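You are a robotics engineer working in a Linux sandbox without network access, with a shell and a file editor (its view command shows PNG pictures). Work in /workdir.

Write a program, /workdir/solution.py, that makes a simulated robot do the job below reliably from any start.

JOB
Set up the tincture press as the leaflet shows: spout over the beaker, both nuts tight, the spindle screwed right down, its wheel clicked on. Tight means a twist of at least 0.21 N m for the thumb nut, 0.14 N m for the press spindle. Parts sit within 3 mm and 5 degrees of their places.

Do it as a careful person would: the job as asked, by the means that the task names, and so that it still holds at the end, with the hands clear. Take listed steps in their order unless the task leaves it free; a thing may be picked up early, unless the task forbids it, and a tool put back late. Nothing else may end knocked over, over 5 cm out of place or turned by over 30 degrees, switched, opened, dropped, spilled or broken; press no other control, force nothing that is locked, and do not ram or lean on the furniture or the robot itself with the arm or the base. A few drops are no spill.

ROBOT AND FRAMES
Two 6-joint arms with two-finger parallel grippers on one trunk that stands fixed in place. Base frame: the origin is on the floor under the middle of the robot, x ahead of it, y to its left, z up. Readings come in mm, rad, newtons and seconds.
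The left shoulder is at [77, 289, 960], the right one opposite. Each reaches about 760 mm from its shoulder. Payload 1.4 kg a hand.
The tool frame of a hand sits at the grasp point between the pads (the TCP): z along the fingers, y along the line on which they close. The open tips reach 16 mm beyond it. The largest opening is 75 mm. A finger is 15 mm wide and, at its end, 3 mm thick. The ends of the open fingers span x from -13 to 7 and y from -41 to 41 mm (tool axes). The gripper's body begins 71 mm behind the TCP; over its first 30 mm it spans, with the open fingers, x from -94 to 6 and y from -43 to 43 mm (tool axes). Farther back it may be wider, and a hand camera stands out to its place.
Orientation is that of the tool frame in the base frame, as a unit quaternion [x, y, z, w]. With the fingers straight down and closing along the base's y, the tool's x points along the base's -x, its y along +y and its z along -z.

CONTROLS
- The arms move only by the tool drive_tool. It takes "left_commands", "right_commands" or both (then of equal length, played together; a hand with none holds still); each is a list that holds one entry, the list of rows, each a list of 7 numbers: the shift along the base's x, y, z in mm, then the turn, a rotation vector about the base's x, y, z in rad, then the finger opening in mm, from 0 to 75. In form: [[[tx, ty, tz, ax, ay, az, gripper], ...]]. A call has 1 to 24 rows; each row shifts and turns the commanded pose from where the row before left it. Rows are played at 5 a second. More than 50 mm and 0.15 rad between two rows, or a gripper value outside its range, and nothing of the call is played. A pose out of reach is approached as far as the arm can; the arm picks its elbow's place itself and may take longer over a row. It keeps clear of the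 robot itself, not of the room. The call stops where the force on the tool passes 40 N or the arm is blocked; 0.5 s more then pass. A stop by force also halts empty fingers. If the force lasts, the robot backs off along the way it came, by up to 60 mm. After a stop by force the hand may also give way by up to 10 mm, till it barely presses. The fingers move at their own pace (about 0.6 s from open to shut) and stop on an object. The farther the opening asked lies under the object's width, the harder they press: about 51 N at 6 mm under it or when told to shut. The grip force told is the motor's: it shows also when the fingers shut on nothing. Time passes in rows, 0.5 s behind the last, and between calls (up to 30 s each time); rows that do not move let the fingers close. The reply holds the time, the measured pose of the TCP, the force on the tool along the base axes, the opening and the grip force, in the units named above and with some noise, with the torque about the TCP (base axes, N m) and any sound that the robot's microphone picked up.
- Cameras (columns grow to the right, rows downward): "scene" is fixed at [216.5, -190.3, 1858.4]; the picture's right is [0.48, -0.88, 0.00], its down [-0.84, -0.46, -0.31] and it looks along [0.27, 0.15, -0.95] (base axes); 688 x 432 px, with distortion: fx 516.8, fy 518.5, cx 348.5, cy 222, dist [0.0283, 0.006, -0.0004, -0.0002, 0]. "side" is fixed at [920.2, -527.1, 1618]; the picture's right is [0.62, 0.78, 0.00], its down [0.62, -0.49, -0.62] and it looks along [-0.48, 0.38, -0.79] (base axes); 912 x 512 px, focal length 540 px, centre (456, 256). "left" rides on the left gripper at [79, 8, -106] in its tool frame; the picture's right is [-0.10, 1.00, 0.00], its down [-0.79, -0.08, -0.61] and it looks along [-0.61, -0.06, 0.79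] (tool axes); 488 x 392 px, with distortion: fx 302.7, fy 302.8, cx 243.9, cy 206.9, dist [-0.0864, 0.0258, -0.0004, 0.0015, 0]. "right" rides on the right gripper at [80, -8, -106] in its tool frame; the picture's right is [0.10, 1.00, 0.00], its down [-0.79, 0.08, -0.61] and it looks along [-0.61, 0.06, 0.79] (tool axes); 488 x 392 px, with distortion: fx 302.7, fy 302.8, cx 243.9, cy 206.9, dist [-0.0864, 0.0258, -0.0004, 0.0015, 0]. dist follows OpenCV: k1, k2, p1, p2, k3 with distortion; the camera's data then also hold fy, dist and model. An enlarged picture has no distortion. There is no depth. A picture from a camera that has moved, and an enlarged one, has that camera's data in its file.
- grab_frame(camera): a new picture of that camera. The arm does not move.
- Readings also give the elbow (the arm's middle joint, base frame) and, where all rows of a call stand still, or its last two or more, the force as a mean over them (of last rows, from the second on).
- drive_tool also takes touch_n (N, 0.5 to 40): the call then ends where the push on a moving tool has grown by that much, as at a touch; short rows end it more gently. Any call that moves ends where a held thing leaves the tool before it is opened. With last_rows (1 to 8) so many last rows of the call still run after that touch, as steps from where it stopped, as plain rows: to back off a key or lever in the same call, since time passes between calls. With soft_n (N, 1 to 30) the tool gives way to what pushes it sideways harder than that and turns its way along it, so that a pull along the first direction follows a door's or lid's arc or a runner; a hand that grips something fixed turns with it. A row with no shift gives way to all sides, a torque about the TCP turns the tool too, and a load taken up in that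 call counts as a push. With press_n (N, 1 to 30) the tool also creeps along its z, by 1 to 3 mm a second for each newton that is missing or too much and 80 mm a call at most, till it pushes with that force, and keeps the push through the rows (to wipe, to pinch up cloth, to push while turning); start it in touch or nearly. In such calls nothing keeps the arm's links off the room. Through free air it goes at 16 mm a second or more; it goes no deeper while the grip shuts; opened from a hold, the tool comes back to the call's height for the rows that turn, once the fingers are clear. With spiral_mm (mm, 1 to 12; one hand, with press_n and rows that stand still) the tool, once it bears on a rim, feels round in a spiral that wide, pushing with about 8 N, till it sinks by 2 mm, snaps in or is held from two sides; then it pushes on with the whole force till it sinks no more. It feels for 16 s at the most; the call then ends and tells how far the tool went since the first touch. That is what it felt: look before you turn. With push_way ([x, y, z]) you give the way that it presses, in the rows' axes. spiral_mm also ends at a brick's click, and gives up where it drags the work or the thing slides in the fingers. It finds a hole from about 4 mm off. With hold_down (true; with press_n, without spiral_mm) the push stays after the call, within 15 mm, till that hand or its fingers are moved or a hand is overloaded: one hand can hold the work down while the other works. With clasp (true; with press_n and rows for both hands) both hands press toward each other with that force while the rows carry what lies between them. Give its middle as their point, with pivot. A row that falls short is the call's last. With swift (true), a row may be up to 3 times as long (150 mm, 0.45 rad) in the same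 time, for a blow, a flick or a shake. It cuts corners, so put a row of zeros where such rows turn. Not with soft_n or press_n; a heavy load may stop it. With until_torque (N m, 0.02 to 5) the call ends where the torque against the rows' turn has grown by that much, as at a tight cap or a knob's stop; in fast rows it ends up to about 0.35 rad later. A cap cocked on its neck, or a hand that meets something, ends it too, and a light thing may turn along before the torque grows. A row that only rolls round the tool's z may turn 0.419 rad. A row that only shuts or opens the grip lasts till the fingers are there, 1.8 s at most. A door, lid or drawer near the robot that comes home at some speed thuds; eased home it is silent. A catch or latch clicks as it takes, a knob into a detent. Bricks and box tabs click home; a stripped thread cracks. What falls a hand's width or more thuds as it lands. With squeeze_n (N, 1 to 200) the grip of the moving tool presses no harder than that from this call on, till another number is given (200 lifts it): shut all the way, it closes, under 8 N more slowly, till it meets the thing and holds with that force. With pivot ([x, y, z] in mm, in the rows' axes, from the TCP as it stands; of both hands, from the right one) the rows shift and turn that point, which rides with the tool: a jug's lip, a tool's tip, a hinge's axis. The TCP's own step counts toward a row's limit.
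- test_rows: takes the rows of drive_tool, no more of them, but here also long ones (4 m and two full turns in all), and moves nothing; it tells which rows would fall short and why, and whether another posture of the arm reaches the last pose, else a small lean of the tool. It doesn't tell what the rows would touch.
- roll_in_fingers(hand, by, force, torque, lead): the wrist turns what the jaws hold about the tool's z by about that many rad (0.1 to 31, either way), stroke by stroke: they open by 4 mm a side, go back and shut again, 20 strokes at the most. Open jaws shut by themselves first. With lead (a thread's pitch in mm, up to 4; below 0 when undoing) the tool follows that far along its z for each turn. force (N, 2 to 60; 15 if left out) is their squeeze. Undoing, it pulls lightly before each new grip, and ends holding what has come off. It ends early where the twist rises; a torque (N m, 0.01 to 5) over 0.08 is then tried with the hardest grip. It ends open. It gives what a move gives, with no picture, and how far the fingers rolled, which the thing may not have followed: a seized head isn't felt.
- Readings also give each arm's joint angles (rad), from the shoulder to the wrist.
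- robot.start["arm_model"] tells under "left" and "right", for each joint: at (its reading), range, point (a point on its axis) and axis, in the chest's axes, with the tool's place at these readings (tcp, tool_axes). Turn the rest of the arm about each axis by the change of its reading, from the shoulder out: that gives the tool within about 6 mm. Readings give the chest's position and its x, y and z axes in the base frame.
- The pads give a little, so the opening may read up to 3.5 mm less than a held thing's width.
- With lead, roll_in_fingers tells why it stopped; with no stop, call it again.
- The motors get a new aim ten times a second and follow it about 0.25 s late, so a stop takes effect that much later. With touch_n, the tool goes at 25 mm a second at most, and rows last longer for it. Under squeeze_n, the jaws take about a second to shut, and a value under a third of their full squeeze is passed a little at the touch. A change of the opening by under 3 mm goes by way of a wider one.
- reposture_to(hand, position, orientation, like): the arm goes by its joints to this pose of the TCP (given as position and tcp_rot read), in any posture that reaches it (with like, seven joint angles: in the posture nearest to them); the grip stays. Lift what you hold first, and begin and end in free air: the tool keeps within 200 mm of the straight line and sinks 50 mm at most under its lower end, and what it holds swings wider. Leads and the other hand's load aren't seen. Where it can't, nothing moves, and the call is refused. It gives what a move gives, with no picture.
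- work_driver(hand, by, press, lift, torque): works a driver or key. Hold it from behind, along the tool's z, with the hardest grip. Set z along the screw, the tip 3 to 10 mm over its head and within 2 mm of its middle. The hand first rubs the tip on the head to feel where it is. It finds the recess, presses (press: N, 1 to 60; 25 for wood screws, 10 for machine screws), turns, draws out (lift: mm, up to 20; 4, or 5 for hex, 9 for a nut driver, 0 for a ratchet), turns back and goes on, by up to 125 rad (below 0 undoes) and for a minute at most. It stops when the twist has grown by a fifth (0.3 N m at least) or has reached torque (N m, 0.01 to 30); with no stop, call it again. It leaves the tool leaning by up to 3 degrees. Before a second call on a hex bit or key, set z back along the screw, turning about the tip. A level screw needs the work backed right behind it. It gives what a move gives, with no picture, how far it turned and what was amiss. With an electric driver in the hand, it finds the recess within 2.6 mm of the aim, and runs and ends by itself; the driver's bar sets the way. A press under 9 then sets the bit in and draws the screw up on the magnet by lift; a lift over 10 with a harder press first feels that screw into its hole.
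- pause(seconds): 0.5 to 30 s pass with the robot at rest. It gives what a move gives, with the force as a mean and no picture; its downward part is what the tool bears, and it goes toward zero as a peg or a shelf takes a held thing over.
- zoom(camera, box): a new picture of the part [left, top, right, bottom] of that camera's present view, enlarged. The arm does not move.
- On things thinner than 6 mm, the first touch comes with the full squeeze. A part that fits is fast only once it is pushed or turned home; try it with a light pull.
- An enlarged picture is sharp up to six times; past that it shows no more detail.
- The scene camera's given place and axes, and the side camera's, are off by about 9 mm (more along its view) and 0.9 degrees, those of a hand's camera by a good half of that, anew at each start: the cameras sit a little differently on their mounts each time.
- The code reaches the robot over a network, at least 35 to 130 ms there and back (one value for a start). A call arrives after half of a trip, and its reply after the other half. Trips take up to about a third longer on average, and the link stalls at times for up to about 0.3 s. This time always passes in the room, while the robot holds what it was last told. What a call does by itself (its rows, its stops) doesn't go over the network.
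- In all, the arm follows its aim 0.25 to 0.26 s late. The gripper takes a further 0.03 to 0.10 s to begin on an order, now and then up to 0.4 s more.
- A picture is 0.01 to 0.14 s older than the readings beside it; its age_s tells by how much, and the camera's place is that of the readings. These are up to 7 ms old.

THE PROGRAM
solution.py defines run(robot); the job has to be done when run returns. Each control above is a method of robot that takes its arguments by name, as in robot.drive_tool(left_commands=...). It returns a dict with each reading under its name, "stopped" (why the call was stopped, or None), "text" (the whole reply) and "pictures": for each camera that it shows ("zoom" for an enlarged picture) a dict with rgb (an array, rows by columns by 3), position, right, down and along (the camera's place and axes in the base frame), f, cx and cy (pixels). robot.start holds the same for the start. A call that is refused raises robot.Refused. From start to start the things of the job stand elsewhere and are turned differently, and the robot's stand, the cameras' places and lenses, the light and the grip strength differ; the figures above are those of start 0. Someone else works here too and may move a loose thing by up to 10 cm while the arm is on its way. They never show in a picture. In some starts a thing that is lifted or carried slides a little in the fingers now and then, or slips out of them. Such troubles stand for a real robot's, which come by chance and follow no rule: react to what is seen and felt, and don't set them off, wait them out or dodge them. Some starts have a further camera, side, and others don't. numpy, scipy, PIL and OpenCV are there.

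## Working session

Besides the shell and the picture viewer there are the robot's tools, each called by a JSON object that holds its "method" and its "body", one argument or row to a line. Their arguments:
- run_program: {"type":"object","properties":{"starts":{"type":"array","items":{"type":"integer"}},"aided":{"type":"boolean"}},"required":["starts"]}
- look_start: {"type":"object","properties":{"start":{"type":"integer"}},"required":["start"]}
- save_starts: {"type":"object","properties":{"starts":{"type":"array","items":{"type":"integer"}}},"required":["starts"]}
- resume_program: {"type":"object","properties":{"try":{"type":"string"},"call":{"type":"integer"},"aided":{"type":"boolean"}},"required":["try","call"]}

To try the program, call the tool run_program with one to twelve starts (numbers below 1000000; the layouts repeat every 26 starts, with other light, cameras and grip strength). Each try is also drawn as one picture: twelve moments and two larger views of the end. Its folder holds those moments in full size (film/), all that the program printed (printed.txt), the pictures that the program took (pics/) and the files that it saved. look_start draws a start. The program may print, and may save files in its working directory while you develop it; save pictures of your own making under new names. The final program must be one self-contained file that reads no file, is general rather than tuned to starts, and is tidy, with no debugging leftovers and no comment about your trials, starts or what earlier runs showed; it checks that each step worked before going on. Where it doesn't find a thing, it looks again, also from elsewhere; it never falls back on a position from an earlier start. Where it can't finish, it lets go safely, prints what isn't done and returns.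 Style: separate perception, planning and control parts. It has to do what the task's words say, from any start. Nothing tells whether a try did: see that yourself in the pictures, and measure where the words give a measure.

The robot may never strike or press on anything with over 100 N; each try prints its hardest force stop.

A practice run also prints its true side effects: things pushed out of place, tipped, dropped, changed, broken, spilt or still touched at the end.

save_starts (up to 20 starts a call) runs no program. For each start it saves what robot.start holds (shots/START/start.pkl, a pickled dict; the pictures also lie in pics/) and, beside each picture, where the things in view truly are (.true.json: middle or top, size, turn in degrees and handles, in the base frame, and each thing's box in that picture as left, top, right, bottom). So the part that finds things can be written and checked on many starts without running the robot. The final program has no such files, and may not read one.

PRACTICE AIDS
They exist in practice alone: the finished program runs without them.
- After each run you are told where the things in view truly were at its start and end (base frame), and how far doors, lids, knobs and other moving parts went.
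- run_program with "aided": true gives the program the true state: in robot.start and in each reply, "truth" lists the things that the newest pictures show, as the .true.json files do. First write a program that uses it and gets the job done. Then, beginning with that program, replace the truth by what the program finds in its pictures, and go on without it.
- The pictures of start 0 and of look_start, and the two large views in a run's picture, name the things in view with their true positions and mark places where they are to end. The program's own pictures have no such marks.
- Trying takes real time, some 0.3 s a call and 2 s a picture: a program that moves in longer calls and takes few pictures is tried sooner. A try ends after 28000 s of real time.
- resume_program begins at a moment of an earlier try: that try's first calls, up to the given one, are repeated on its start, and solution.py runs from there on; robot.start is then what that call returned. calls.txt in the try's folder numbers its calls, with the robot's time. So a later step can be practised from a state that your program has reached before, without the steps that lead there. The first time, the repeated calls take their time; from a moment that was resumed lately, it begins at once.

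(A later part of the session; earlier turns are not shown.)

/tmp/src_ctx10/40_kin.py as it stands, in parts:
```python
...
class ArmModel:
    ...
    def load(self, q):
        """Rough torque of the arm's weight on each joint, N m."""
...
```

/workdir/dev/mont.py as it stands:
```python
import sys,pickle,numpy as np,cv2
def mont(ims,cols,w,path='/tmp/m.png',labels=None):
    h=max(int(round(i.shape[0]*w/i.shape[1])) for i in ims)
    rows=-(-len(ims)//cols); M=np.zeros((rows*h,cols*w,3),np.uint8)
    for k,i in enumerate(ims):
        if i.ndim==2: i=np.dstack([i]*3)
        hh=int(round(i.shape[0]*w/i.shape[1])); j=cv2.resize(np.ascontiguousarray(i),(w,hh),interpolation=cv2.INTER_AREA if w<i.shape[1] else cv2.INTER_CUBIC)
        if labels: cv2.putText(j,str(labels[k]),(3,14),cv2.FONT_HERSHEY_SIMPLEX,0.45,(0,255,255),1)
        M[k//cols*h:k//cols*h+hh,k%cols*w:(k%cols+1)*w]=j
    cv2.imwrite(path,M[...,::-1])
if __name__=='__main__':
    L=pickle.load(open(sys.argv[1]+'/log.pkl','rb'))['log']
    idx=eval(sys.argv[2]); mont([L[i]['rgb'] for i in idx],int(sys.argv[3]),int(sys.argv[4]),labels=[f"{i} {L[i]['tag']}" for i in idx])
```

```bash
cd /workdir; cat src/40_kin.py; cat dev/h11.py
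```

```text
# ======================================================================================
# Planning: the arm's model and its calibration
# ======================================================================================

JOINT_RANGE = np.array([[-2.583, -1.536, 0.035, -1.536, 0.035, -2.059], [3.019, 2.059, 3.054, 1.536, 3.107, 2.059]])
UPPER_ARM, FOREARM_BACK, FOREARM, WRIST, HAND = 264.0, 60.0, 245.0, 74.0, (44.0, 0.0, 166.3)
SHOULDER_HEIGHT, WRIST_MOTOR = 960.0, (-70.0, 0.0, 0.0)

# What is calibrated: the joints' offsets, their sag for each N m and their play, the seat of the hand
# and that of the arm (each a turn and a shift), and the lengths of three links.
OFFSET, SAG, PLAY, FLANGE, ROOT, LENGTH = (slice(first, first + 6) for first in range(0, 36, 6))
USUAL_ERROR = np.r_[np.zeros(6), np.array([0, 0.8, 1.5, 6, 5, 0, 2.5, 0, 0, 0, 1, 1]) / 1000, np.zeros(15)]
ERROR_DOUBT = np.r_[0.02, 0.03, 0.03, 0.04, 0.06, 0.06, np.array([0, 1.5, 2, 4, 4, 0, 1, 0, 0, 0, 1, 1]) / 1000,
                    0.004, 0.004, 0, 1.5, 1.5, 2.5, 0.005, 0.012, 0, 5, 3, 2, 1.5, 1.5, 1.5]
FITTED = np.diag(ERROR_DOUBT)[ERROR_DOUBT > 0]


# Balls (x, y, z, radius) in tool axes that the robot keeps away from its own body.
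GUARDED = np.array([(x, y, z, r) for y in (-36, 36) for x, z, r in
                    ((-2, 10, 6), (-25, -15, 10), (-5, -55, 14), (-80, -65, 16), (-44, -80, 16))]
                   + [(-44, 0, -120, 26), (20, 0, -122, 8), (55, 0, -122, 8), (85, 0, -120, 12), (-44, 0, -185, 40)])


def rod_distance(points, a, b):
    """Distances of sets of points from the straight pieces between a and b."""
    a, way = np.asarray(a)[..., None, :], np.subtract(b, a)[..., None, :]
    along = np.clip(((points - a) * way).sum(-1) / (way * way).sum(-1), 0, 1)
    return norm(points - a - along[..., None] * way, axis=-1)


class ArmModel:
    """Kinematics of one arm with a given error, the place of the camera on its hand, and postures it was stopped in."""

    def __init__(self, side, error, mount=None, barred=()):
        self.side, self.error, self.mount, self.barred = side, error, mount, list(barred)
        self.sign = 1 if side == 'right' else -1
        self.root = shift(60, -300 * self.sign, SHOULDER_HEIGHT) @ motion(error[ROOT])
        self.flange = spin('x', -self.sign * np.pi / 2) @ shift(*HAND) @ motion(error[FLANGE])
        self.upper_arm, self.forearm, self.wrist = error[LENGTH] + (UPPER_ARM, FOREARM, WRIST)

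    def with_error(self, error):
        return ArmModel(self.side, error, self.mount, self.barred)

    def links(self, q):
        """Frames at the shoulder, the elbow, the two wrist joints and the tool."""
        q = np.moveaxis(np.asarray(q), -1, 0)
        shoulder = self.root @ spin('z', self.sign * q[0]) @ shift(20) @ spin('y', q[1])
        elbow = shoulder @ shift(z=self.upper_arm) @ spin('y', q[2])
        pitch = elbow @ shift(-FOREARM_BACK, 0, self.forearm) @ spin('y', q[3])
        wrist = pitch @ shift(z=self.wrist) @ spin('x', self.sign * q[4])
        return shoulder, elbow, pitch, wrist, wrist @ spin('y', q[5]) @ self.flange

    def tool(self, q):
        return self.links(q)[-1]

    def jacobian(self, q):
        """The tool's turn and shift, in base axes, for each rad of each joint."""
        tool, others = self.tool(q), self.tool(q + 1e-4 * np.eye(6))
        turns = Rotation.from_matrix(others[:, :3, :3] @ tool[:3, :3].T).as_rotvec()
        return np.c_[turns, place(others) - place(tool)].T / 1e-4

    def joints(self, tool):
        """Joint angles for tool poses; not a number where the arm is too short."""
        local = inverse(self.root) @ tool @ inverse(self.flange)
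        x, y, z = np.moveaxis(local[..., :3, 3], -1, 0)
        azimuth = np.arctan2(y, x)
        local = spin('z', -azimuth) @ local
        roll_axis = local[..., :3, 1] * self.sign
        swing = np.arccos(np.clip(self.sign * roll_axis[..., 1], -1, 1))
        pitch = np.arctan2(roll_axis[..., 0], roll_axis[..., 2]) % (2 * np.pi)
        rest = spin('x', -self.sign * swing) @ spin('y', -pitch) @ local
        roll = np.arctan2(-rest[..., 2, 0], rest[..., 0, 0])
        out, up = np.hypot(x, y) - 20 - self.wrist * np.sin(pitch), z - self.wrist * np.cos(pitch)
        upper, lower = self.upper_arm, np.hypot(FOREARM_BACK, self.forearm)
        cosine = (out ** 2 + up ** 2 - upper ** 2 - lower ** 2) / (2 * upper * lower)
        bend = np.arccos(np.where(abs(cosine) < 1, cosine, np.nan))
        lift = np.arctan2(out, up) - np.arctan2(lower * np.sin(bend), upper + lower * cosine)
        elbow = bend + np.arctan2(FOREARM_BACK, self.forearm)
        return np.stack([self.sign * azimuth, lift, elbow, pitch - lift - elbow, swing, roll], -1)

    def nearest_joints(self, tool):
        """Joint angles within the ranges for tool poses; where a range ends, the place counts more than the turn."""
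        limits, aim = JOINT_RANGE + [[0.01], [-0.01]] + self.error[OFFSET], tool
        for _ in range(4):
            q = np.clip(self.joints(aim), *limits)
            aim = shift(*np.moveaxis(place(tool) - place(self.tool(q)), -1, 0)) @ aim
        return q

    def room(self, q):
        """How far true joint angles, and their readings, are from the ranges' ends and from the stretched elbow."""
        read = q - self.error[OFFSET]
        room = np.minimum(np.minimum(read, q) - JOINT_RANGE[0], JOINT_RANGE[1] - np.maximum(read, q))
        room[..., 2] = np.minimum(room[..., 2], (read[..., 2] - 0.45) / 2)
        room[..., 4] = (room[..., 4] - 0.3) / 2
        return np.nan_to_num(room, nan=-1.0).min(-1)

    def load(self, q):
        """Rough torque of the arm's weight on each joint, N m."""
        shoulder, elbow, pitch, wrist, tool = self.links(q)
        masses = ((1.2, (place(shoulder) + place(elbow)) / 2), (0.9, (place(elbow) + place(pitch)) / 2),
                  (0.45, place(wrist)), (0.8, place(tool, (-44, 0, -110))))
        axes = shoulder[..., :3, 1], elbow[..., :3, 1], pitch[..., :3, 1], self.sign * wrist[..., :3, 0]
        torque = np.zeros(np.shape(q))
        for k, (frame, axis) in enumerate(zip((shoulder, elbow, pitch, wrist), axes)):
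            moment = sum(mass * (where - place(frame)) for mass, where in masses[k:])
            torque[..., k + 1] = (np.cross(moment, -9.81e-3 * UP) * axis).sum(-1)
        return torque

    def bias(self, load, slack):
        """True minus read joint angles; slack (-1 to 1) tells which way each joint last took up its play."""
        return self.error[OFFSET] + self.error[SAG] * load - self.error[PLAY] * slack

    def balls(self, q):
        """Centres and radii of balls round the wrist and the forearm."""
        frames = self.links(q)
        elbow, pitch, wrist = (place(frame) for frame in frames[1:4])
        centres = [place(frames[3], WRIST_MOTOR), wrist, (wrist + pitch) / 2]
        centres += [pitch + (elbow - pitch) * share for share in (0, 0.25, 0.5, 0.75, 1)]
        return np.stack(centres, -2), np.full(len(centres), 48.0)

    def body_gap(self, q):
        """How much nearer the hand and the forearm may come to the robot's body before the robot stops them."""
        frames = self.links(q - self.error[OFFSET])
        shoulder, elbow, pitch, wrist = (place(frame) for frame in frames[:4])
        centres = np.stack([place(frames[3], WRIST_MOTOR), wrist, pitch, (elbow + pitch) / 2], -2)
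        centres = np.concatenate([apply(frames[4], GUARDED[:, :3]), centres], -2)
        radii, (low, high), y = np.r_[GUARDED[:, 3], [36] * 4], SHAPES['trunk'].boxes[0], -300 * self.sign
        beyond = np.maximum(centres - high, low - centres)
        gaps = np.min([norm(np.maximum(beyond, 0), axis=-1) + np.minimum(beyond.max(-1), 0) - 20,
                       rod_distance(centres, (-60, 0, 860), (-60, 0, 1800)) - 63,
                       rod_distance(centres, (60, y, 860), (60, y, 960)) - 75,
                       rod_distance(centres, (60, -y, 860), (60, -y, 1220)) - 85], 0) - radii
        return np.minimum(gaps.min(-1), (rod_distance(centres, shoulder, elbow) - 65 - radii)[..., :-1].min(-1))

    def hulls(self, q, opening):
        """Sets of points whose hulls cover the arm and its hand."""
        shoulder, elbow, pitch, wrist, tool = self.links(q)
        joints = [place(self.root, (0, 0, -100)), *map(place, (shoulder, elbow, pitch, wrist)),
                  place(wrist, WRIST_MOTOR)]
        balls = np.split(hand_balls(opening), [len(FINGER), 2 * len(FINGER)])
        return ([ball_corners(pair, (55, 55)) for pair in zip(joints, joints[1:])]
                + [ball_corners(apply(tool, group[:, :3]), group[:, 3] + 2) for group in balls])


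SIGHT_DOUBT = np.array([0.004, 0.004, 0.004, 1.0, 1.0, 1.0])
SIGHT_POINT = shift(0, 0, 70)


def sighting_errors(model, base, read, load, slack, base_in_camera):
    """How far the base, as a camera saw it, lies from its supposed pose, in units of the usual scatter."""
    seen = model.tool(read + model.bias(load, slack)) @ model.mount @ base_in_camera
    return as_vector(inverse(base @ SIGHT_POINT) @ seen @ SIGHT_POINT) / SIGHT_DOUBT


def on_table(x, y, yaw):
    return shift(x, y, TABLE) @ spin('z', yaw)


def calibrate(models, sightings, stands):
    """Fits the arms' errors and the base's stands to all sightings of the base.

    A sighting is (side, number of the stand, read joints, load, slack, base in camera); stands holds the
    first guess (x, y, yaw) of each place where the base stood. Returns the new models and stands.
    """
    count = len(FITTED)
    guess, stand_doubt = np.array(stands), np.array([25.0, 25.0, 0.1])
    columns = {side: [np.array(column) for column in zip(*[s[1:] for s in sightings if s[0] == side])]
               for side in models}

    def unpack(x):
        errors = USUAL_ERROR + x[:2 * count].reshape(2, count) @ FITTED
        return ({side: models[side].with_error(error) for side, error in zip(models, errors)},
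                guess + x[2 * count:].reshape(-1, 3) * stand_doubt)

    def residuals(x):
        trials, places = unpack(x)
        rows = [x]
        for side, model in trials.items():
            if columns[side]:
                stand, *seen = columns[side]
                off = sighting_errors(model, on_table(*places[stand].T), *seen).ravel()
                rows.append(off / (1 + (off / 2) ** 2) ** 0.25)
        return np.concatenate(rows)

    start = [np.linalg.pinv(FITTED.T) @ (model.error - USUAL_ERROR) for model in models.values()]
    return unpack(least_squares(residuals, np.r_[np.ravel(start), np.zeros(guess.size)], method='lm', ftol=1e-3).x)


def run(robot):
    job=Job(robot); rng=np.random.default_rng(1); out=[]
    for arm in job.arms.values(): arm.model=arm.nominal.with_error(0*USUAL_ERROR); job.swing(arm)
    t0=time.time(); arm=job.use('left'); job.swing(arm,AHEAD); arm.reset_aim(); m=arm.nominal
    while len(out)<900 and time.time()-t0<420:
        y=rng.choice([0,100,200,300,350,400,450]); z=rng.uniform(748,800); tilt=np.radians(rng.choice([0,12,24,34,45,-15,-30])); yaw=rng.choice([0,0,0,0.3,-0.3,0.6,-0.6,1.57,-1.57,3.14,1.1,-1.1])
        xs=np.linspace(300,150,16); goal=shift(xs,y,z)@spin('z',yaw)@spin('y',np.pi+tilt); q=m.joints(goal)
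        good=m.room(q)>0.03
        if not good[:10].all(): continue
        n=16 if good.all() else good.argmin()
        qs=np.vstack([np.linspace(arm.aim,q[0],9)[:-1],q[:n]]); tools=m.tool(qs); opening=float(rng.choice([75,55,30]))
        turns=Rotation.from_matrix(tools[1:,:3,:3]@np.swapaxes(tools[:-1,:3,:3],1,2)).as_rotvec()
        rows=np.c_[np.diff(tools[:,:3,3],axis=0),turns,np.full(len(turns),opening)]
        try: text=robot.test_rows(left_commands=[rows.tolist()])['text']
        except robot.Refused as e: text='REFUSED '+str(e)
        out.append((y,z,tilt,yaw,qs,opening,text))
    pickle.dump(out,open('probe.pkl','wb'))
    print(len(out),round(time.time()-t0))
```

```bash
cd /workdir; cat src/50_plan.py
```

```text
# ======================================================================================
# Planning: clearance, paths, grasps
# ======================================================================================

TRUNK = Thing('trunk', np.eye(4))
TRUNK_HULLS = [box_corners(*TRUNK.shape.boxes[0]), box_corners((-95, -35, 850), (-25, 35, 1520)),
               box_corners((-70, -75, 1440), (40, 75, 1520))]
FAR = 50.0


def clearance(things, centres, radii, floor_grace=0.0):
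    """Least gap (FAR at most) between each set of balls and the things or the table."""
    radii = np.broadcast_to(radii, centres.shape[:-1])
    gaps = centres[..., 2] - radii - TABLE + floor_grace
    for thing in things:
        near = norm(centres - thing.middle, axis=-1) < thing.shape.radius + radii + FAR
        if near.any():
            gap = thing.shape.distance(apply(inverse(thing.pose), centres[near])) - radii[near]
            gaps[near] = np.minimum(gaps[near], gap + floor_grace * (thing.kind == 'board'))
    return np.minimum(gaps.min(-1), FAR)


def arm_clearance(model, q, things, opening, load=None, floor_grace=0.0):
    """Clearance of the hand, the forearm and a load (a thing in tool axes) for an array of joint angles.

    The robot's own body is known exactly, so a small gap to it counts as a large one.
    """
    balls = hand_balls(opening)
    if load is not None:
        points = apply(load.pose, load.shape.creases(8.0)[0])
        balls = np.vstack([balls, np.c_[points, np.ones(len(points))]])
    centres, radii = model.balls(q)
    centres = np.concatenate([apply(model.tool(q), balls[:, :3]), centres], -2)
    return np.minimum(clearance(things, centres, np.r_[balls[:, 3], radii], floor_grace), 20 + 4 * model.body_gap(q))


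JOINT_SWEEP = np.array([450.0, 450.0, 350.0, 250.0, 200.0, 110.0])


def sweep(a, b):
    """A measure of the way between two postures, roughly in mm."""
    return norm((a - b) * JOINT_SWEEP, axis=-1)


def via_postures(model, start, goal):
    """Postures over, between and behind two others, through which a path may lead."""
    vias = []
    for q in (start, (start + goal) / 2, goal):
        tool = model.tool(q)
        inward = (place(model.root) - place(tool)) * [1, 1, 0]
        for rise, pull in itertools.product((0, 30, 60, 110, 170, 240), (0, 50, 120)):
            vias.append(model.joints(shift(*(rise * UP + pull * inward / norm(inward))) @ tool))
        for rise, back in itertools.product((0, 40), (40, 90)):
            vias.append(model.joints(shift(z=rise) @ tool @ shift(z=-back)))
        for posture in ((-0.2, 1.7, 1.3), (0.1, 1.2, 1.2), (-0.5, 1.6, 1.3), (-0.2, 1.3, 1.0)):
            vias.append(np.r_[q[0], posture, np.pi / 2, q[5]])
    vias = np.array(vias)
    return vias[model.room(vias) > 0.03]


def plan_path(model, start, goal, gap_of, margin):
    """Joint angles to pass on the way to goal, so that gap_of stays over margin, or failing that over less."""
    ends = np.array([start, goal])
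    end_places, end_gaps = place(model.tool(ends)), gap_of(ends)
    nodes = np.vstack([ends, via_postures(model, start, goal)])
    lengths = sweep(nodes[:, None], nodes) + 30

    @cache
    def kept(first, last):
        """The margin that the straight way between two nodes keeps; near the two ends less is asked."""
        a, b = nodes[first], nodes[last]
        q = a + (b - a) * np.linspace(0, 1, 2 + int(sweep(a, b) / 14))[:, None]
        away = norm(place(model.tool(q))[:, None] - end_places, axis=-1)
        gaps = gap_of(q)
        for posture in model.barred[-4:]:
            if sweep(ends, posture).min() > 60:
                gaps = np.minimum(gaps, sweep(q, posture) / 2 - 10)
        return gaps[gaps < (end_gaps - 2 + 0.2 * np.maximum(away - 15, 0)).min(1)].min(initial=FAR)

    if kept(0, 1) >= margin:
        return [goal]
    node_gaps = gap_of(nodes)
    for least in (margin, margin * 0.6, 8.0, 4.0):
        usable = {1, *np.flatnonzero(node_gaps >= min(least, end_gaps.min() + 3))}
        queue, done = [(0.0, 0.0, 0, ())], set()
        while queue:
            _, length, node, route = heapq.heappop(queue)
            if node in done or (route and kept(route[-1], node) < least):
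                continue
            if node == 1:
                return list(nodes[[*route[1:], 1]])
            done.add(node)
            for other in usable - done:
                total = length + lengths[node, other]
                heapq.heappush(queue, (total + lengths[other, 1] * (other != 1), total, other, (*route, node)))
    raise Setback('there is no free way for the arm')


def view_postures(model, target, things, enough):
    """Free postures in which the hand's camera has a point in view; far ones only where near ones are not enough."""
    away, found = target - place(model.root), []
    for nearest, farthest, tilts in ((230, 380, (-0.2, 1.1)), (300, 480, (-0.5, 1.1)), (400, 600, (-0.7, 1.1))):
        low, high = (-1.5, -0.5, tilts[0], nearest), (1.5, 0.5, tilts[1], farthest)
        yaw, roll, tilt, distance = np.random.default_rng(0).uniform(low, high, (3000, 4)).T
        tools = spin('z', np.arctan2(-away[1], -away[0]) + yaw) @ spin('x', roll) @ spin('y', np.pi + tilt)
        tools[:, :3, 3] = target - place(tools @ model.mount @ shift(0, -0.3 * distance, distance))
        q = model.joints(tools)
        q = q[model.room(q) > 0.12][:300]
        found += list(q[arm_clearance(model, q, things, 75) >= FAR - 5] if len(q) else q)
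        if len(found) >= enough:
            break
    return np.array(found)


def plan_view(models, target, things):
    """(side, posture) for the steepest look at a point on the table from not too near; or None."""
    views = [(side, q) for side, model in models.items() for q in view_postures(model, target, things, 0)]

    def steepness(view):
        line = place(models[view[0]].tool(view[1]) @ models[view[0]].mount) - target
        return line[2] / norm(line) + norm(line) / 2000

    return max(views, key=steepness, default=None)


def plan_base_views(model, base, things, count):
    """Postures from which to look at the base, chosen so that they tell the most about the arm's errors."""
    q = view_postures(model, place(base @ SIGHT_POINT), things, 60)
    if not len(q):
        return []
    load, slack = model.load(q), np.random.default_rng(0).choice([-1.0, 1.0], q.shape)
    seen = q, load, slack, inverse(model.tool(q + model.bias(load, slack)) @ model.mount) @ base
    columns = [sighting_errors(model.with_error(model.error + 0.01 * step), base, *seen) for step in FITTED]
    columns += [sighting_errors(model, base @ step, *seen) for step in (shift(x=0.25), shift(y=0.25), spin('z', 0.001))]
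    jacobians = np.stack(columns, -1) * 100
    gains = np.swapaxes(jacobians, 1, 2) @ jacobians
    known, chosen = np.eye(len(columns)), []
    for _ in range(min(count, len(q))):
        chosen.append(np.linalg.slogdet(known + gains)[1].argmax())
        known += gains[chosen[-1]]
    return list(q[chosen])


class Grip:
    """A way to hold a part: the tool's poses in the part's frame (alike by symmetry), and the width held."""

    def __init__(self, tools, width, cost):
        self.tools, self.width, self.cost = tools, width, cost


def symmetries(kind):
    return yaws({'pan': 1, 'bar': 2, 'wheel': WHEEL_TIPS}.get(kind, 24))


def pinch(depth, tilt):
    """The tool over a frame whose y is the closing line, with the pads' middle at depth below it."""
    return shift(z=-depth) @ spin('y', np.pi + tilt) @ shift(0.42 * depth - 2, 0, depth - FINGERTIP)


# For round parts: width, upper end of the zone to be held, and depth of the pads' middle below that.
ROUND_GRIPS = {'beaker': (44, 42, 8), 'strainer': (47, 23, 4), 'basket': (58, 56, 8), 'pouch': (47, 44, 7),
               'ram': (21.6, 34, 8), 'sleeve': (19.8, 54, 9), 'nut': (29.6, 16, 5.5), 'spindle': (27.4, 56.8, 5.5),
               'wheel': (55.6, 27.5, 10)}
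TILTS = 0, 12, 24, 34, 45, -15, -30
FAR_TILTS = TILTS + (-45, -58)
ALL_TILTS = FAR_TILTS + (55, 65, -70) + tuple(sign * tilt for tilt in range(80, 181, 14) for sign in (1, -1))


@cache
def grips(kind, tilts=TILTS):
    """The ways to hold a part that the hand's shape allows, with the hand at these tilts (degrees) to it."""
    if kind in ROUND_GRIPS:
        width, top, depth = ROUND_GRIPS[kind]
        sites = [(shift(z=top), depth, width, 0.0)]
    elif kind == 'bar':
        sites = [(shift(z=BAR_TOP), 5.5, 30, 0.0), (shift(z=BAR_TOP), 3.5, 30, 5.0)]
    else:
        sites = [(shift(0, -56, 22.2) @ spin('z', turn), 6, 18.6, 0.0) for turn in (np.pi / 2, -np.pi / 2)]
        sites += [(spin('z', np.radians(where)) @ shift(0, 41.25, 23) @ spin('z', turn), 5, 1.5, 2.0)
                  for where in (-105, -90, -75, -15, 0, 15, 75, 90, 105) for turn in (0, np.pi)]
    found = []
    for (site, depth, width, cost), tilt in itertools.product(sites, np.radians(tilts)):
        tool = site @ pinch(depth - 1.3 * (width < 5 and tilt < -0.3), tilt)
        balls = hand_balls(width + 10)
        if (SHAPES[kind].distance(apply(tool, balls[:, :3])) - balls[:, 3]).min() > 1:
            found.append(Grip(symmetries(kind) @ tool, width, cost))
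    if kind == 'bar' and tilts != TILTS:
        found += [Grip(symmetries(kind) @ bush_pinch(turn, tilt), 26, 8.0)
                  for turn in np.radians((60, 90, 120)) for tilt in np.radians((-20, -35, -48))]
    return found


def bush_pinch(turn, tilt):
    """The tool with the front corners of its fingertips down on the bar, on either side of the bush."""
    return shift(z=BAR_TOP + 1) @ spin('z', turn) @ spin('y', np.pi + tilt) @ shift(-4.5, 0, 0.5 - FINGERTIP)


# With its elbow bent less than this, the arm is stiff and clumsy.
SUPPLE_ELBOW = 1.0


def stance_costs(model, tools, things, opening, backs, strict=True):
    """Cost of bringing the tool to each pose along a straight way (infinite where it can't be done).

    backs holds the shift from each pose to the beginning of its way. A strict plan keeps some room
    in hand for what is measured later.
    """
    backs = np.broadcast_to(backs, tools[:, :3, 3].shape)
    q = model.joints(np.stack([shift(*(backs * part).T) @ tools for part in (0, 0.25, 0.55, 1)], 1))
    room = model.room(q).min(1)
    costs = np.full(len(tools), np.inf)
    ok = room > (0.05 if strict else 0.015)
    if ok.any():
        gap = arm_clearance(model, q[ok], things, opening, floor_grace=4.0).min(1)
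        elbow, swing, roll = q[ok, 0][:, [2, 4, 5]].T
        posture = (25 * np.maximum(0.2 - room[ok], 0) + 8 * np.maximum(SUPPLE_ELBOW - elbow, 0)
                   + 0.3 * roll ** 2 + (swing - np.pi / 2) ** 2)
        costs[ok] = np.where(gap > (1.5 if strict else -1), posture + 30 / np.maximum(gap, 1), np.inf)
    return costs


class Pick:
    """A grasp on a part where it stands: the tool in the part's frame, the way back from it, the opening."""

    def __init__(self, grip, tool, back, opening, cost):
        self.grip, self.tool, self.back, self.opening, self.cost = grip, tool, back, opening, cost


def best_pick(model, part, grip, things, near=None):
    """The cheapest way to take the part with this grip, if possible turned like the tool pose near; or None."""
    tools, best = part.pose @ grip.tools, None
    detours = 0.0 if near is None else 12 * norm(as_vector(inverse(near) @ tools)[:, :3], axis=1)
    upward, axial = np.tile(UP, (len(tools), 1)), -tools[:, :3, 2]
    for way, way_cost in ((upward, 0.0), (axial, 0.5)):
        backs = way * 45 / np.maximum(way[:, 2:], 0.6)
        for spare, spare_cost in ((18, 0.0), (9, 4.0)):
            opening = min(grip.width + spare, 75.0)
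            costs = stance_costs(model, tools, things, opening, backs, near is None) + way_cost + spare_cost + detours
            k = costs.argmin()
            if costs[k] < (best.cost if best else np.inf):
                best = Pick(grip, grip.tools[k], backs[k], opening, costs[k])
            if best and best.cost < way_cost + 6:
                return best
    return best


RELEASE_SPARE = 9.0


def best_put(model, kind, tool_in_part, width, goal, rise, things, strict=True):
    """The cheapest of the part's like poses at goal, reached from rise mm above: (cost, pose)."""
    poses = goal @ symmetries(kind)
    costs = stance_costs(model, poses @ tool_in_part, things, min(width + RELEASE_SPARE, 75), rise * UP, strict)
    return costs.min(), poses[costs.argmin()]


def best_stroke(model, tool_in_part, width, goal, rise, things, strict):
    """The longest clockwise turn that the hand can give a part at goal: (pose at its beginning, angle)."""
    step = 2 * np.pi / 48
    poses = goal @ spin('z', -step * np.arange(48))
    free = stance_costs(model, poses @ tool_in_part, things, min(width + RELEASE_SPARE, 75), rise * UP, strict) < np.inf
    free &= model.joints(poses @ tool_in_part)[:, 2] > SUPPLE_ELBOW - (0.1 if strict else 0.3)
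    lengths = [np.argmin(np.r_[np.roll(free, -first), False]) for first in range(48)]
    first, length = int(np.argmax(lengths)), max(lengths) - 1
    spare = max(0, length - 24) // 2
    return poses[(first + spare) % 48], max(0, min(length, 24)) * step


class Step:
    """One part's place on the base, and how it gets there.

    entry: how far above its seat the part meets what it goes into; release: how far above its seat
    it is let go; torque and pitch: what makes it tight and its thread, if it is screwed.
    """

    def __init__(self, name, kind, seat, entry, release=0.0, torque=0.0, pitch=0.0):
        self.name, self.kind, self.seat = name, kind, shift(*seat)
        self.entry, self.release, self.torque, self.pitch = entry, release, torque, pitch


STEPS = [Step('beaker in its ring', 'beaker', (0, RING_Y, BEAKER_SEAT), 3.5),
         Step('strainer on the beaker', 'strainer', (0, RING_Y, 41.5), 14.2),
         Step('pan on the pedestal', 'pan', (0, POST_Y, PAN_SEAT), 5),
         Step('basket in the pan', 'basket', (0, POST_Y, 80), 7.2),
         Step('pouch in the basket', 'pouch', (0, POST_Y, 80), 56, release=35),
         Step('ram on the pouch', 'ram', (0, POST_Y, 124), 12),
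         Step('first sleeve on its post', 'sleeve', (POST_X, POST_Y, SHOULDER), POST_TOP - SHOULDER),
         Step('second sleeve on its post', 'sleeve', (-POST_X, POST_Y, SHOULDER), POST_TOP - SHOULDER),
         Step('bar on the posts', 'bar', (0, POST_Y, BAR_SEAT), POST_TOP - BAR_SEAT),
         Step('first nut tight', 'nut', (POST_X, POST_Y, BAR_SEAT + BAR_TOP), 11.4, torque=0.21, pitch=1.5),
         Step('second nut tight', 'nut', (-POST_X, POST_Y, BAR_SEAT + BAR_TOP), 11.4, torque=0.21, pitch=1.5),
         Step('spindle screwed down', 'spindle', (0, POST_Y, 158), 24.8, torque=0.14, pitch=4.0),
         Step('wheel clicked on', 'wheel', (0, POST_Y, 214.8), 10.2)]
HOVER = 12.0


def put_at(model, step, seat, tool_in_part, width, things, strict=True):
    """How the hand can do a step with this hold on the part: (cost, pose of the seated part, stroke's angle)."""
    goal, rise = shift(z=step.release) @ seat, step.entry - step.release + HOVER
    if step.torque:
        pose, stroke = best_stroke(model, tool_in_part, width, goal, rise, things, True)
        if stroke < 1.5 and not strict:
            pose, stroke = best_stroke(model, tool_in_part, width, goal, rise, things, False)
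        return (20 / stroke if stroke > (1.2 if strict else 0.8) else np.inf), pose, stroke
    cost, pose = best_put(model, step.kind, tool_in_part, width, goal, rise, things, strict)
    return cost, shift(z=-step.release) @ pose, 0.0


def finishing_grips(models, step, seat, things):
    """(cost, side, grip) for each way in which an arm can do a step."""
    found = []
    for (side, model), grip in itertools.product(models.items(), grips(step.kind)):
        cost = put_at(model, step, seat, grip.tools[0], grip.width, things)[0]
        if cost < np.inf:
            found.append((cost + grip.cost + tilt_cost(grip.tools[0]), side, grip))
    return cheapest_first(found)


def cheapest_first(entries):
    return sorted(entries, key=lambda entry: entry[0])


def cheapest_pick(models, part, choices, things):
    """Of the choices (cost, side, grip), the one that is cheapest with its pick: (cost, side, pick) or None."""
    best = None
    for cost, side, grip in choices:
        if best and cost + 0.6 >= best[0]:
            break
        pick = best_pick(models[side], part, grip, things)
        if pick and (best is None or cost + pick.cost < best[0]):
            best = cost + pick.cost, side, pick
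    return best


FOOTPRINTS = {'bar': [(x, 0, 21) for x in range(-66, 67, 22)], 'pan': [(0, 0, 42), (0, -54, 16)]}


def free_places(part, things):
    """Level places on and between the boards with room for the part, as poses, and the gap round each."""
    usual = part.shape.spread if upright(part) else part.shape.radius
    circles = np.array(FOOTPRINTS.get(part.kind, [(0, 0, usual)]), float)
    turns = yaws(1 if part.shape.symmetric else 12, 2 * np.pi / len(symmetries(part.kind)))
    frame = workplace(things)
    poses = (shift(*grid(frame, (-420, -150), (420, 250), 15).T)[:, None] @ turns).reshape(-1, 4, 4)
    centres, radii = apply(poses, circles * [1, 1, 0]), circles[:, 2]
    level = (abs(apply(inverse(frame), centres)[..., :2] - [0, 50]) + radii[:, None] < [440, 210]).all((1, 2))
    for board in (thing for thing in things if thing.kind == 'board'):
        inside = ([125, 160] - abs(apply(inverse(board.pose), centres)[..., :2])).min(-1)
        poses[inside[:, 0] > 0, 2, 3] = BOARD_TOP
        level &= (inside > 0.7 * radii + 6).all(1) | (inside < -radii - 12).all(1)
    poses, centres = poses[level], centres[level]
    others = [thing for thing in things if thing.kind != 'board']
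    gaps = np.min([clearance(others, centres + height * UP, radii, 1e3) for height in (12, 40)], 0)
    return poses[gaps > 14], gaps[gaps > 14]


def possible_picks(models, part, tilts, things):
    """(cost, side, pick) for each way in which an arm can take the part where it is."""
    picks = [(side, best_pick(model, part, grip, things))
             for side, model in models.items() for grip in grips(part.kind, tilts)]
    return cheapest_first((pick.cost + pick.grip.cost + tilt_cost(part.pose @ pick.tool), side, pick)
                          for side, pick in picks if pick)


def tilt_cost(tool):
    return 3 * (np.pi - lean(tool)) ** 2 + (tool[..., 2, 0] < -0.01)


def handy_places(models, sides, part, things, allowed=None):
    """(cost, pose) for places to set a part down within easy reach of these arms: the best first, each unlike."""
    poses, gaps = free_places(part, things)
    spots = place(poses)
    costs = 100 / gaps + norm(spots - part.middle, axis=1) / 400
    for side in sides:
        costs += (np.maximum(abs(norm((spots - place(models[side].root))[:, :2], axis=1) - 380) - 60, 0) / 60) ** 2
    if allowed and len(spots):
        costs[~allowed(spots)] = np.inf
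    while costs.min(initial=np.inf) < np.inf:
        k = costs.argmin()
        yield costs[k], poses[k]
        costs[(norm(spots - spots[k], axis=1) < 50) & (abs(wrap(heading(poses) - heading(poses[k]))) < 0.1)] = np.inf


class Transfer:
    """Taking a part that has the pose start with a pick, and setting it down in the pose end."""

    def __init__(self, cost, side, pick, start, end):
        self.cost, self.side, self.pick, self.start, self.end = cost, side, pick, start, end


def transfers(models, part, picks, sides, things, allowed=None):
    """Ways to set the part down upright where it is handy for these arms, the likeliest first."""
    tries = 20 if part.shape.symmetric else 120
    for _, (price, pose) in zip(range(tries), handy_places(models, sides, part, things, allowed)):
        cost, side, pick = cheapest_first(
            (cost + best_put(models[side], part.kind, pick.tool, pick.grip.width, pose, 20, things)[0], side, pick)
            for cost, side, pick in picks)[0]
        if cost < np.inf:
            yield Transfer(cost + price, side, pick, part.pose, pose)


def plan_regrasp(models, part, finishers, things, allowed=None, hops=2):
    """The first of up to so many transfers after which a finishing grip can take the part; or None."""
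    picks, ways, stages = possible_picks(models, part, FAR_TILTS, things), [], []
    for picker, finisher in itertools.product(models, models):
        own = [entry for entry in picks if entry[1] == picker]
        if own and any(entry[1] == finisher for entry in finishers):
            enough = len(ways) + (2 if part.shape.symmetric else 6)
            for way in transfers(models, part, own, (picker, finisher), things, allowed):
                second = cheapest_pick(models, Thing(part.kind, way.end), finishers, things)
                (ways if second else stages).append(way)
                way.cost += second[0] if second else 0
                if len(ways) == enough:
                    break
    if not ways and hops > 1:
        stages = sorted(stages, key=lambda way: way.cost)[:12]
        return next((way for way in stages if plan_regrasp(models, Thing(part.kind, way.end), finishers, things,
                                                           allowed, hops - 1)), None)
    return min(ways, key=lambda way: way.cost, default=None)


def turning_transfers(models, part, picks, angle, things):
    """Ways to set a part down so that it leans by angle, the cheapest first."""
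    ways = []
    poses = resting_poses(part.kind, angle, yaws(24))
    poses = np.concatenate([poses, poses @ spin('z', np.pi)])
    for side, model in models.items():
        for _, (price, spot) in zip(range(3), handy_places(models, [side], part, things)):
            for cost, _, pick in (entry for entry in picks if entry[1] == side):
                tools = spot @ poses @ pick.grip.tools[0]
                costs = stance_costs(model, tools, things, min(pick.grip.width + RELEASE_SPARE, 75), 20 * UP)
                costs += cost + price + tilt_cost(tools)
                ways += [Transfer(costs[k], side, pick, part.pose, spot @ poses[k])
                         for k in np.flatnonzero(costs < np.inf)]
    return sorted(ways, key=lambda way: way.cost)


def plan_righting(models, part, things, hops=2):
    """A transfer after which a fallen part is more upright, or lies so that it can be made so; or None.

    A squat part may be let go still leaning a little: it falls flat by itself.
    """
    variants = [part, reversed_part(part)] if part.kind in REVERSIBLE else [part]
    picks = [possible_picks(models, variant, ALL_TILTS, things) for variant in variants]
    present = lean(levelled(part))
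    leeways = (0, 10, 20) if part.shape.height < 1.5 * part.shape.spread else (0,)

    def ways_to(angle):
        return sorted((way for variant, own in zip(variants, picks)
                       for way in turning_transfers(models, variant, own, angle, things)), key=lambda way: way.cost)

    for target, leeway in itertools.product(np.radians(RESTS[part.kind]), np.radians(leeways)):
        if target < present - 0.1 and (ways := ways_to(target + leeway)):
            return ways[0]
    tried = []
    for way in ways_to(present) if hops > 1 else ():
        if len(tried) < 14 and all(norm(as_vector(inverse(pose) @ way.end) / ([0.6] * 3 + [90] * 3)) > 1
                                   for pose in tried):
            tried.append(way.end)
            if plan_righting(models, Thing(part.kind, way.end), things, hops - 1):
                return way
    return None


# ======================================================================================
# Planning: a better place for the base
# ======================================================================================

# Points of the base, and how far from a shoulder they may be for the hand to work there at ease.
WORK_POINTS = np.array([(POST_X, POST_Y, 0), (-POST_X, POST_Y, 0), (0, POST_Y, 0), (0, RING_Y, 0)])
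EASY_REACH = np.array([435, 435, 405, 480])
PLATE_OUTLINE = np.array([(x, y, 6) for x in np.linspace(-88, 88, 9) for y in np.linspace(-69, 69, 7)
                          if abs(x) == 88 or abs(y) == 69])
TRAILING_LENGTH, NEAREST_TO_EDGE = 190.0, -200.0
POST_GRIP_HEIGHT, POST_OPENING = 82.0, 45.0


def awkwardness(models, base):
    """How far outside easy reach the work on a base with this pose lies."""
    points = apply(base, WORK_POINTS)
    radii = np.array([norm((points - place(model.root))[..., :2], axis=-1) for model in models.values()])
    return (((np.maximum(radii - EASY_REACH, 0) + np.maximum(270 - radii, 0)) / 30) ** 2).min(0).sum(-1)


def trail(base, post, way, length=TRAILING_LENGTH, count=8):
    """The base's poses while one of its posts is pulled along a straight way: it swings in behind that post."""
    poses = [base]
    for _ in range(count):
        point = place(poses[-1], post)
        lead = (point - place(poses[-1])) * [1, 1, 0]
        turn = np.cross(lead / norm(lead), way / count) / length
        poses.append(shift(*way / count) @ turned_about(point, turn) @ poses[-1])
    return np.array(poses)


def plate_gaps(poses, thing):
    """The gap between a thing and the base's plate in each of the poses."""
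    if thing.shape.radius > 150:
        points = apply(inverse(thing.pose) @ poses, PLATE_OUTLINE).reshape(-1, 3)
        return thing.shape.distance(points).reshape(len(poses), -1).min(1)
    beyond = abs(apply(inverse(poses) @ thing.pose, thing.shape.skin[::4])[..., :2]) - [88, 69]
    return norm(np.maximum(beyond, 0), axis=-1).min(1)


def clear_of_plate(poses, margin, spots):
    beyond = abs(apply(inverse(poses), spots)[..., :2]) - [88, 69]
    return norm(np.maximum(beyond, 0), axis=-1).min(0) > margin


class Pull:
    """A way to drag the base: the tool's pose at a post, its shift, poses that the base may take, parts in its way."""

    def __init__(self, side, tool, post, way, poses, blockers):
        self.side, self.tool, self.post, self.way, self.poses, self.blockers = side, tool, post, way, poses, blockers
        self.back = -55 * tool[:3, 2] + 10 * UP
        self.end = poses[8] #DBG


def post_holds(models, base, post, way, things):
    """(cost, side, tool) of the best hold on a post for a pull, or None."""
    tools = np.concatenate([shift(*place(base.pose, post) + POST_GRIP_HEIGHT * UP) @ yaws(24)
                            @ spin('y', np.pi + tilt) @ shift(2, 0, -6) for tilt in np.radians((50, 62, -50, -62))])
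    holds = []
    for side, model in models.items():
        costs = stance_costs(model, tools, things + [base], POST_OPENING, 10 * UP - 55 * tools[:, :3, 2])
        for share, lead in ((0.5, -way / 2), (1.0, 25 * way / norm(way))):
            usable = np.flatnonzero(costs < np.inf)
            dragged = shift(*way * share) @ tools[usable]
            bases = [Thing('base', trail(base.pose, post, way * share, length)[-1]) for length in (120, 400)]
            if len(usable):
                gaps = arm_clearance(model, model.joints(dragged), bases, POST_OPENING + 20, floor_grace=FAR)
                costs[usable] += np.where(gaps > 8, stance_costs(model, dragged, things, POST_OPENING, lead), np.inf)
        outward = (place(base.pose, post) - place(model.root)) * [1, 1, 0]
        pushing = 8 * (1 + outward @ way / norm(outward) / norm(way))
        holds.append((costs.min() + pushing, side, tools[costs.argmin()]))
    best = cheapest_first(holds)[0]
    return best if best[0] < np.inf else None


def plan_pull(models, base, things, parts, failed, lengths=(135, 1000)):
    """The best pull that makes the base less awkward and is unlike the failed ones, or None; parts may be in its way.

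    If possible, there is also room for the base to swing in faster or more slowly, as by these trailing lengths.
    """
    fixed = [thing for thing in things if thing not in parts and thing is not base]
    to_workplace, present, pulls = inverse(workplace(things)), awkwardness(models, base.pose), []
    for post, distance, turn in itertools.product(WORK_POINTS[:2], range(40, 221, 20), yaws(24)):
        way = distance * turn[:3, 0]
        poses = trail(base.pose, post, way)
        cost = awkwardness(models, poses[-1])
        if cost > 0.7 * present or any(post @ pull.post > 0 and turn[:3, 0] @ pull.way > 0.8 * norm(pull.way)
                                       for pull in failed):
            continue
        poses = np.concatenate([poses, *(trail(base.pose, post, way, length, 4)[1:] for length in lengths)])
        if apply(to_workplace @ poses, PLATE_OUTLINE)[..., 1].min() < NEAREST_TO_EDGE:
            continue
        gaps = np.array([plate_gaps(poses, thing) for thing in fixed if thing.kind in ('board', 'leaflet')])
        if (gaps.min(1) > np.minimum(14, gaps[:, 0] - 2)).all():
            blockers = [part for part in parts if (gap := plate_gaps(poses, part)).min() < min(20, gap[0] - 2)]
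            pulls.append((cost + distance / 100 + 1.5 * len(blockers), post, way, poses, blockers))
    best = None
    for attempt, (cost, post, way, poses, blockers) in enumerate(cheapest_first(pulls)):
        if attempt > 60 or (best and cost > best[0] - 1):
            break
        hold = post_holds(models, base, post, way, [thing for thing in things if thing not in (base, *blockers)])
        if hold and (best is None or cost + hold[0] / 4 < best[0]):
            best = cost + hold[0] / 4, Pull(hold[1], hold[2], post, way, poses, blockers)
    if best is None and lengths and present > 2.5:
        return plan_pull(models, base, things, parts, failed, ())
```

```bash
cd /workdir; export OMP_NUM_THREADS=1; cat dev/ld.py | head -60; python3 - <<'E'
import pickle,re,collections
o=pickle.load(open('runs/035_start18/probe.pkl','rb'))
c=collections.Counter(re.sub(r'[\d.]+','#',t[-1])[:200] for t in o)
for k,v in c.most_common(12): print(v,k)
E
```

```text
import glob,pickle,sys,os,time,json
sys.path.insert(0,'/workdir/dev')
NODBG=1
exec(''.join(open(f).read() for f in sorted(glob.glob('/workdir/src/*.py'))))
from mont import mont
np.set_printoptions(suppress=True,linewidth=200,precision=2)
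class _N:
    def __getattr__(s,k): return lambda *a,**k:None
D=_N()
def rundir(r):
    return r if os.path.isdir(str(r)) else '/workdir/runs/%s'%r if os.path.isdir('/workdir/runs/%s'%r) else sorted(glob.glob('/workdir/runs/%s*'%r))[-1]
def pics(r):
    out=[]
    with open(rundir(r)+'/pics.pkl','rb') as f:
        while True:
            try: d=pickle.load(f)
            except EOFError: return out
            out.append(d)
def P(d): return Picture(cv2.imdecode(d['jpg'],1),d['focal'],d['centre'],d['pose'],d['mount'],d['opening'])
def TH(l): return [Thing(k,p) for k,p in l]
def overlay(pic,things,hiders=(),k=2,col=(0,255,255),im=None):
    if im is None: im=cv2.resize(pic.rgb,None,fx=k,fy=k,interpolation=cv2.INTER_CUBIC)
    if things:
        u=np.round((pic.pixels(visible_edges(pic,things,hiders,spacing=4)[0])+.5)*k-.5).astype(int)
        for x,y in u: im[max(y-1,0):y+1,max(x-1,0):x+1]=col
    return im
def show(r,idx,cols=3,w=488,raw=False):
    L=pics(r); idx=[i for i in idx if i<len(L)]
    mont([overlay(P(L[i]),[] if raw else TH(L[i]['things']),TH(L[i]['hiders'])) for i in idx],cols,w,labels=['%d %s'%(i,L[i]['tag']) for i in idx])
def ck(r,n):
    st=pickle.load(open(rundir(r)+'/ck_%d.pkl'%n,'rb')); things=TH(st['things']); models={s:ArmModel(s,a[0],a[1]) for s,a in st['arms'].items()}
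    return st,things,[things[i] for i in st['press']],models
if __name__=='__main__':
    a=sys.argv; show(a[1],eval(a[2]),int(a[3]) if len(a)>3 else 3,int(a[4]) if len(a)>4 else 488,len(a)>5)
128 left hand would fall short: row #, #, #, #, #, #, #, # (row #: the arm would meet the robot's body; short by # mm and # rad; no clear posture reaches the last pose from here)
104 left hand would fall short: row #, #, #, #, #, # (row #: the arm would meet the robot's body; short by # mm and # rad; no clear posture reaches the last pose from here)
84 left hand would fall short: row #, #, #, # (row #: the arm would meet the robot's body; short by # mm and # rad; no clear posture reaches the last pose from here)
81 left hand would fall short: row #, # (row #: the arm would meet the robot's body; short by # mm and # rad; no clear posture reaches the last pose from here)
62 left hand would fall short: row #, #, #, #, #, #, # (row #: the arm would meet the robot's body; short by # mm and # rad; no clear posture reaches the last pose from here)
61 every row is in reach
61 left hand would fall short: row #, #, #, #, # (row #: the arm would meet the robot's body; short by # mm and # rad; no clear posture reaches the last pose from here)
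48 left hand would fall short: row #, #, # (row #: the arm would meet the robot's body; short by # mm and # rad; no clear posture reaches the last pose from here)
33 left hand would fall short: row # (row #: the arm would meet the robot's body; short by # mm and # rad; no clear posture reaches the last pose from here; it does with the tool turned by [-#, #, #] rad
30 left hand would fall short: row #, #, #, #, #, #, #, #, #, #, #, #, #, #, #, # (row #: the arm would meet the robot's body; short by # mm and # rad; no clear posture reaches the last pose from here)
23 left hand would fall short: row # (row #: the arm would meet the robot's body; short by # mm and # rad; no clear posture reaches the last pose from here; it does with the tool turned by [#, #, #] rad 
17 left hand would fall short: row #, # (row #: the arm would meet the robot's body; short by # mm and # rad; no clear posture reaches the last pose from here; it does with the tool turned by [#, #, #] r
```

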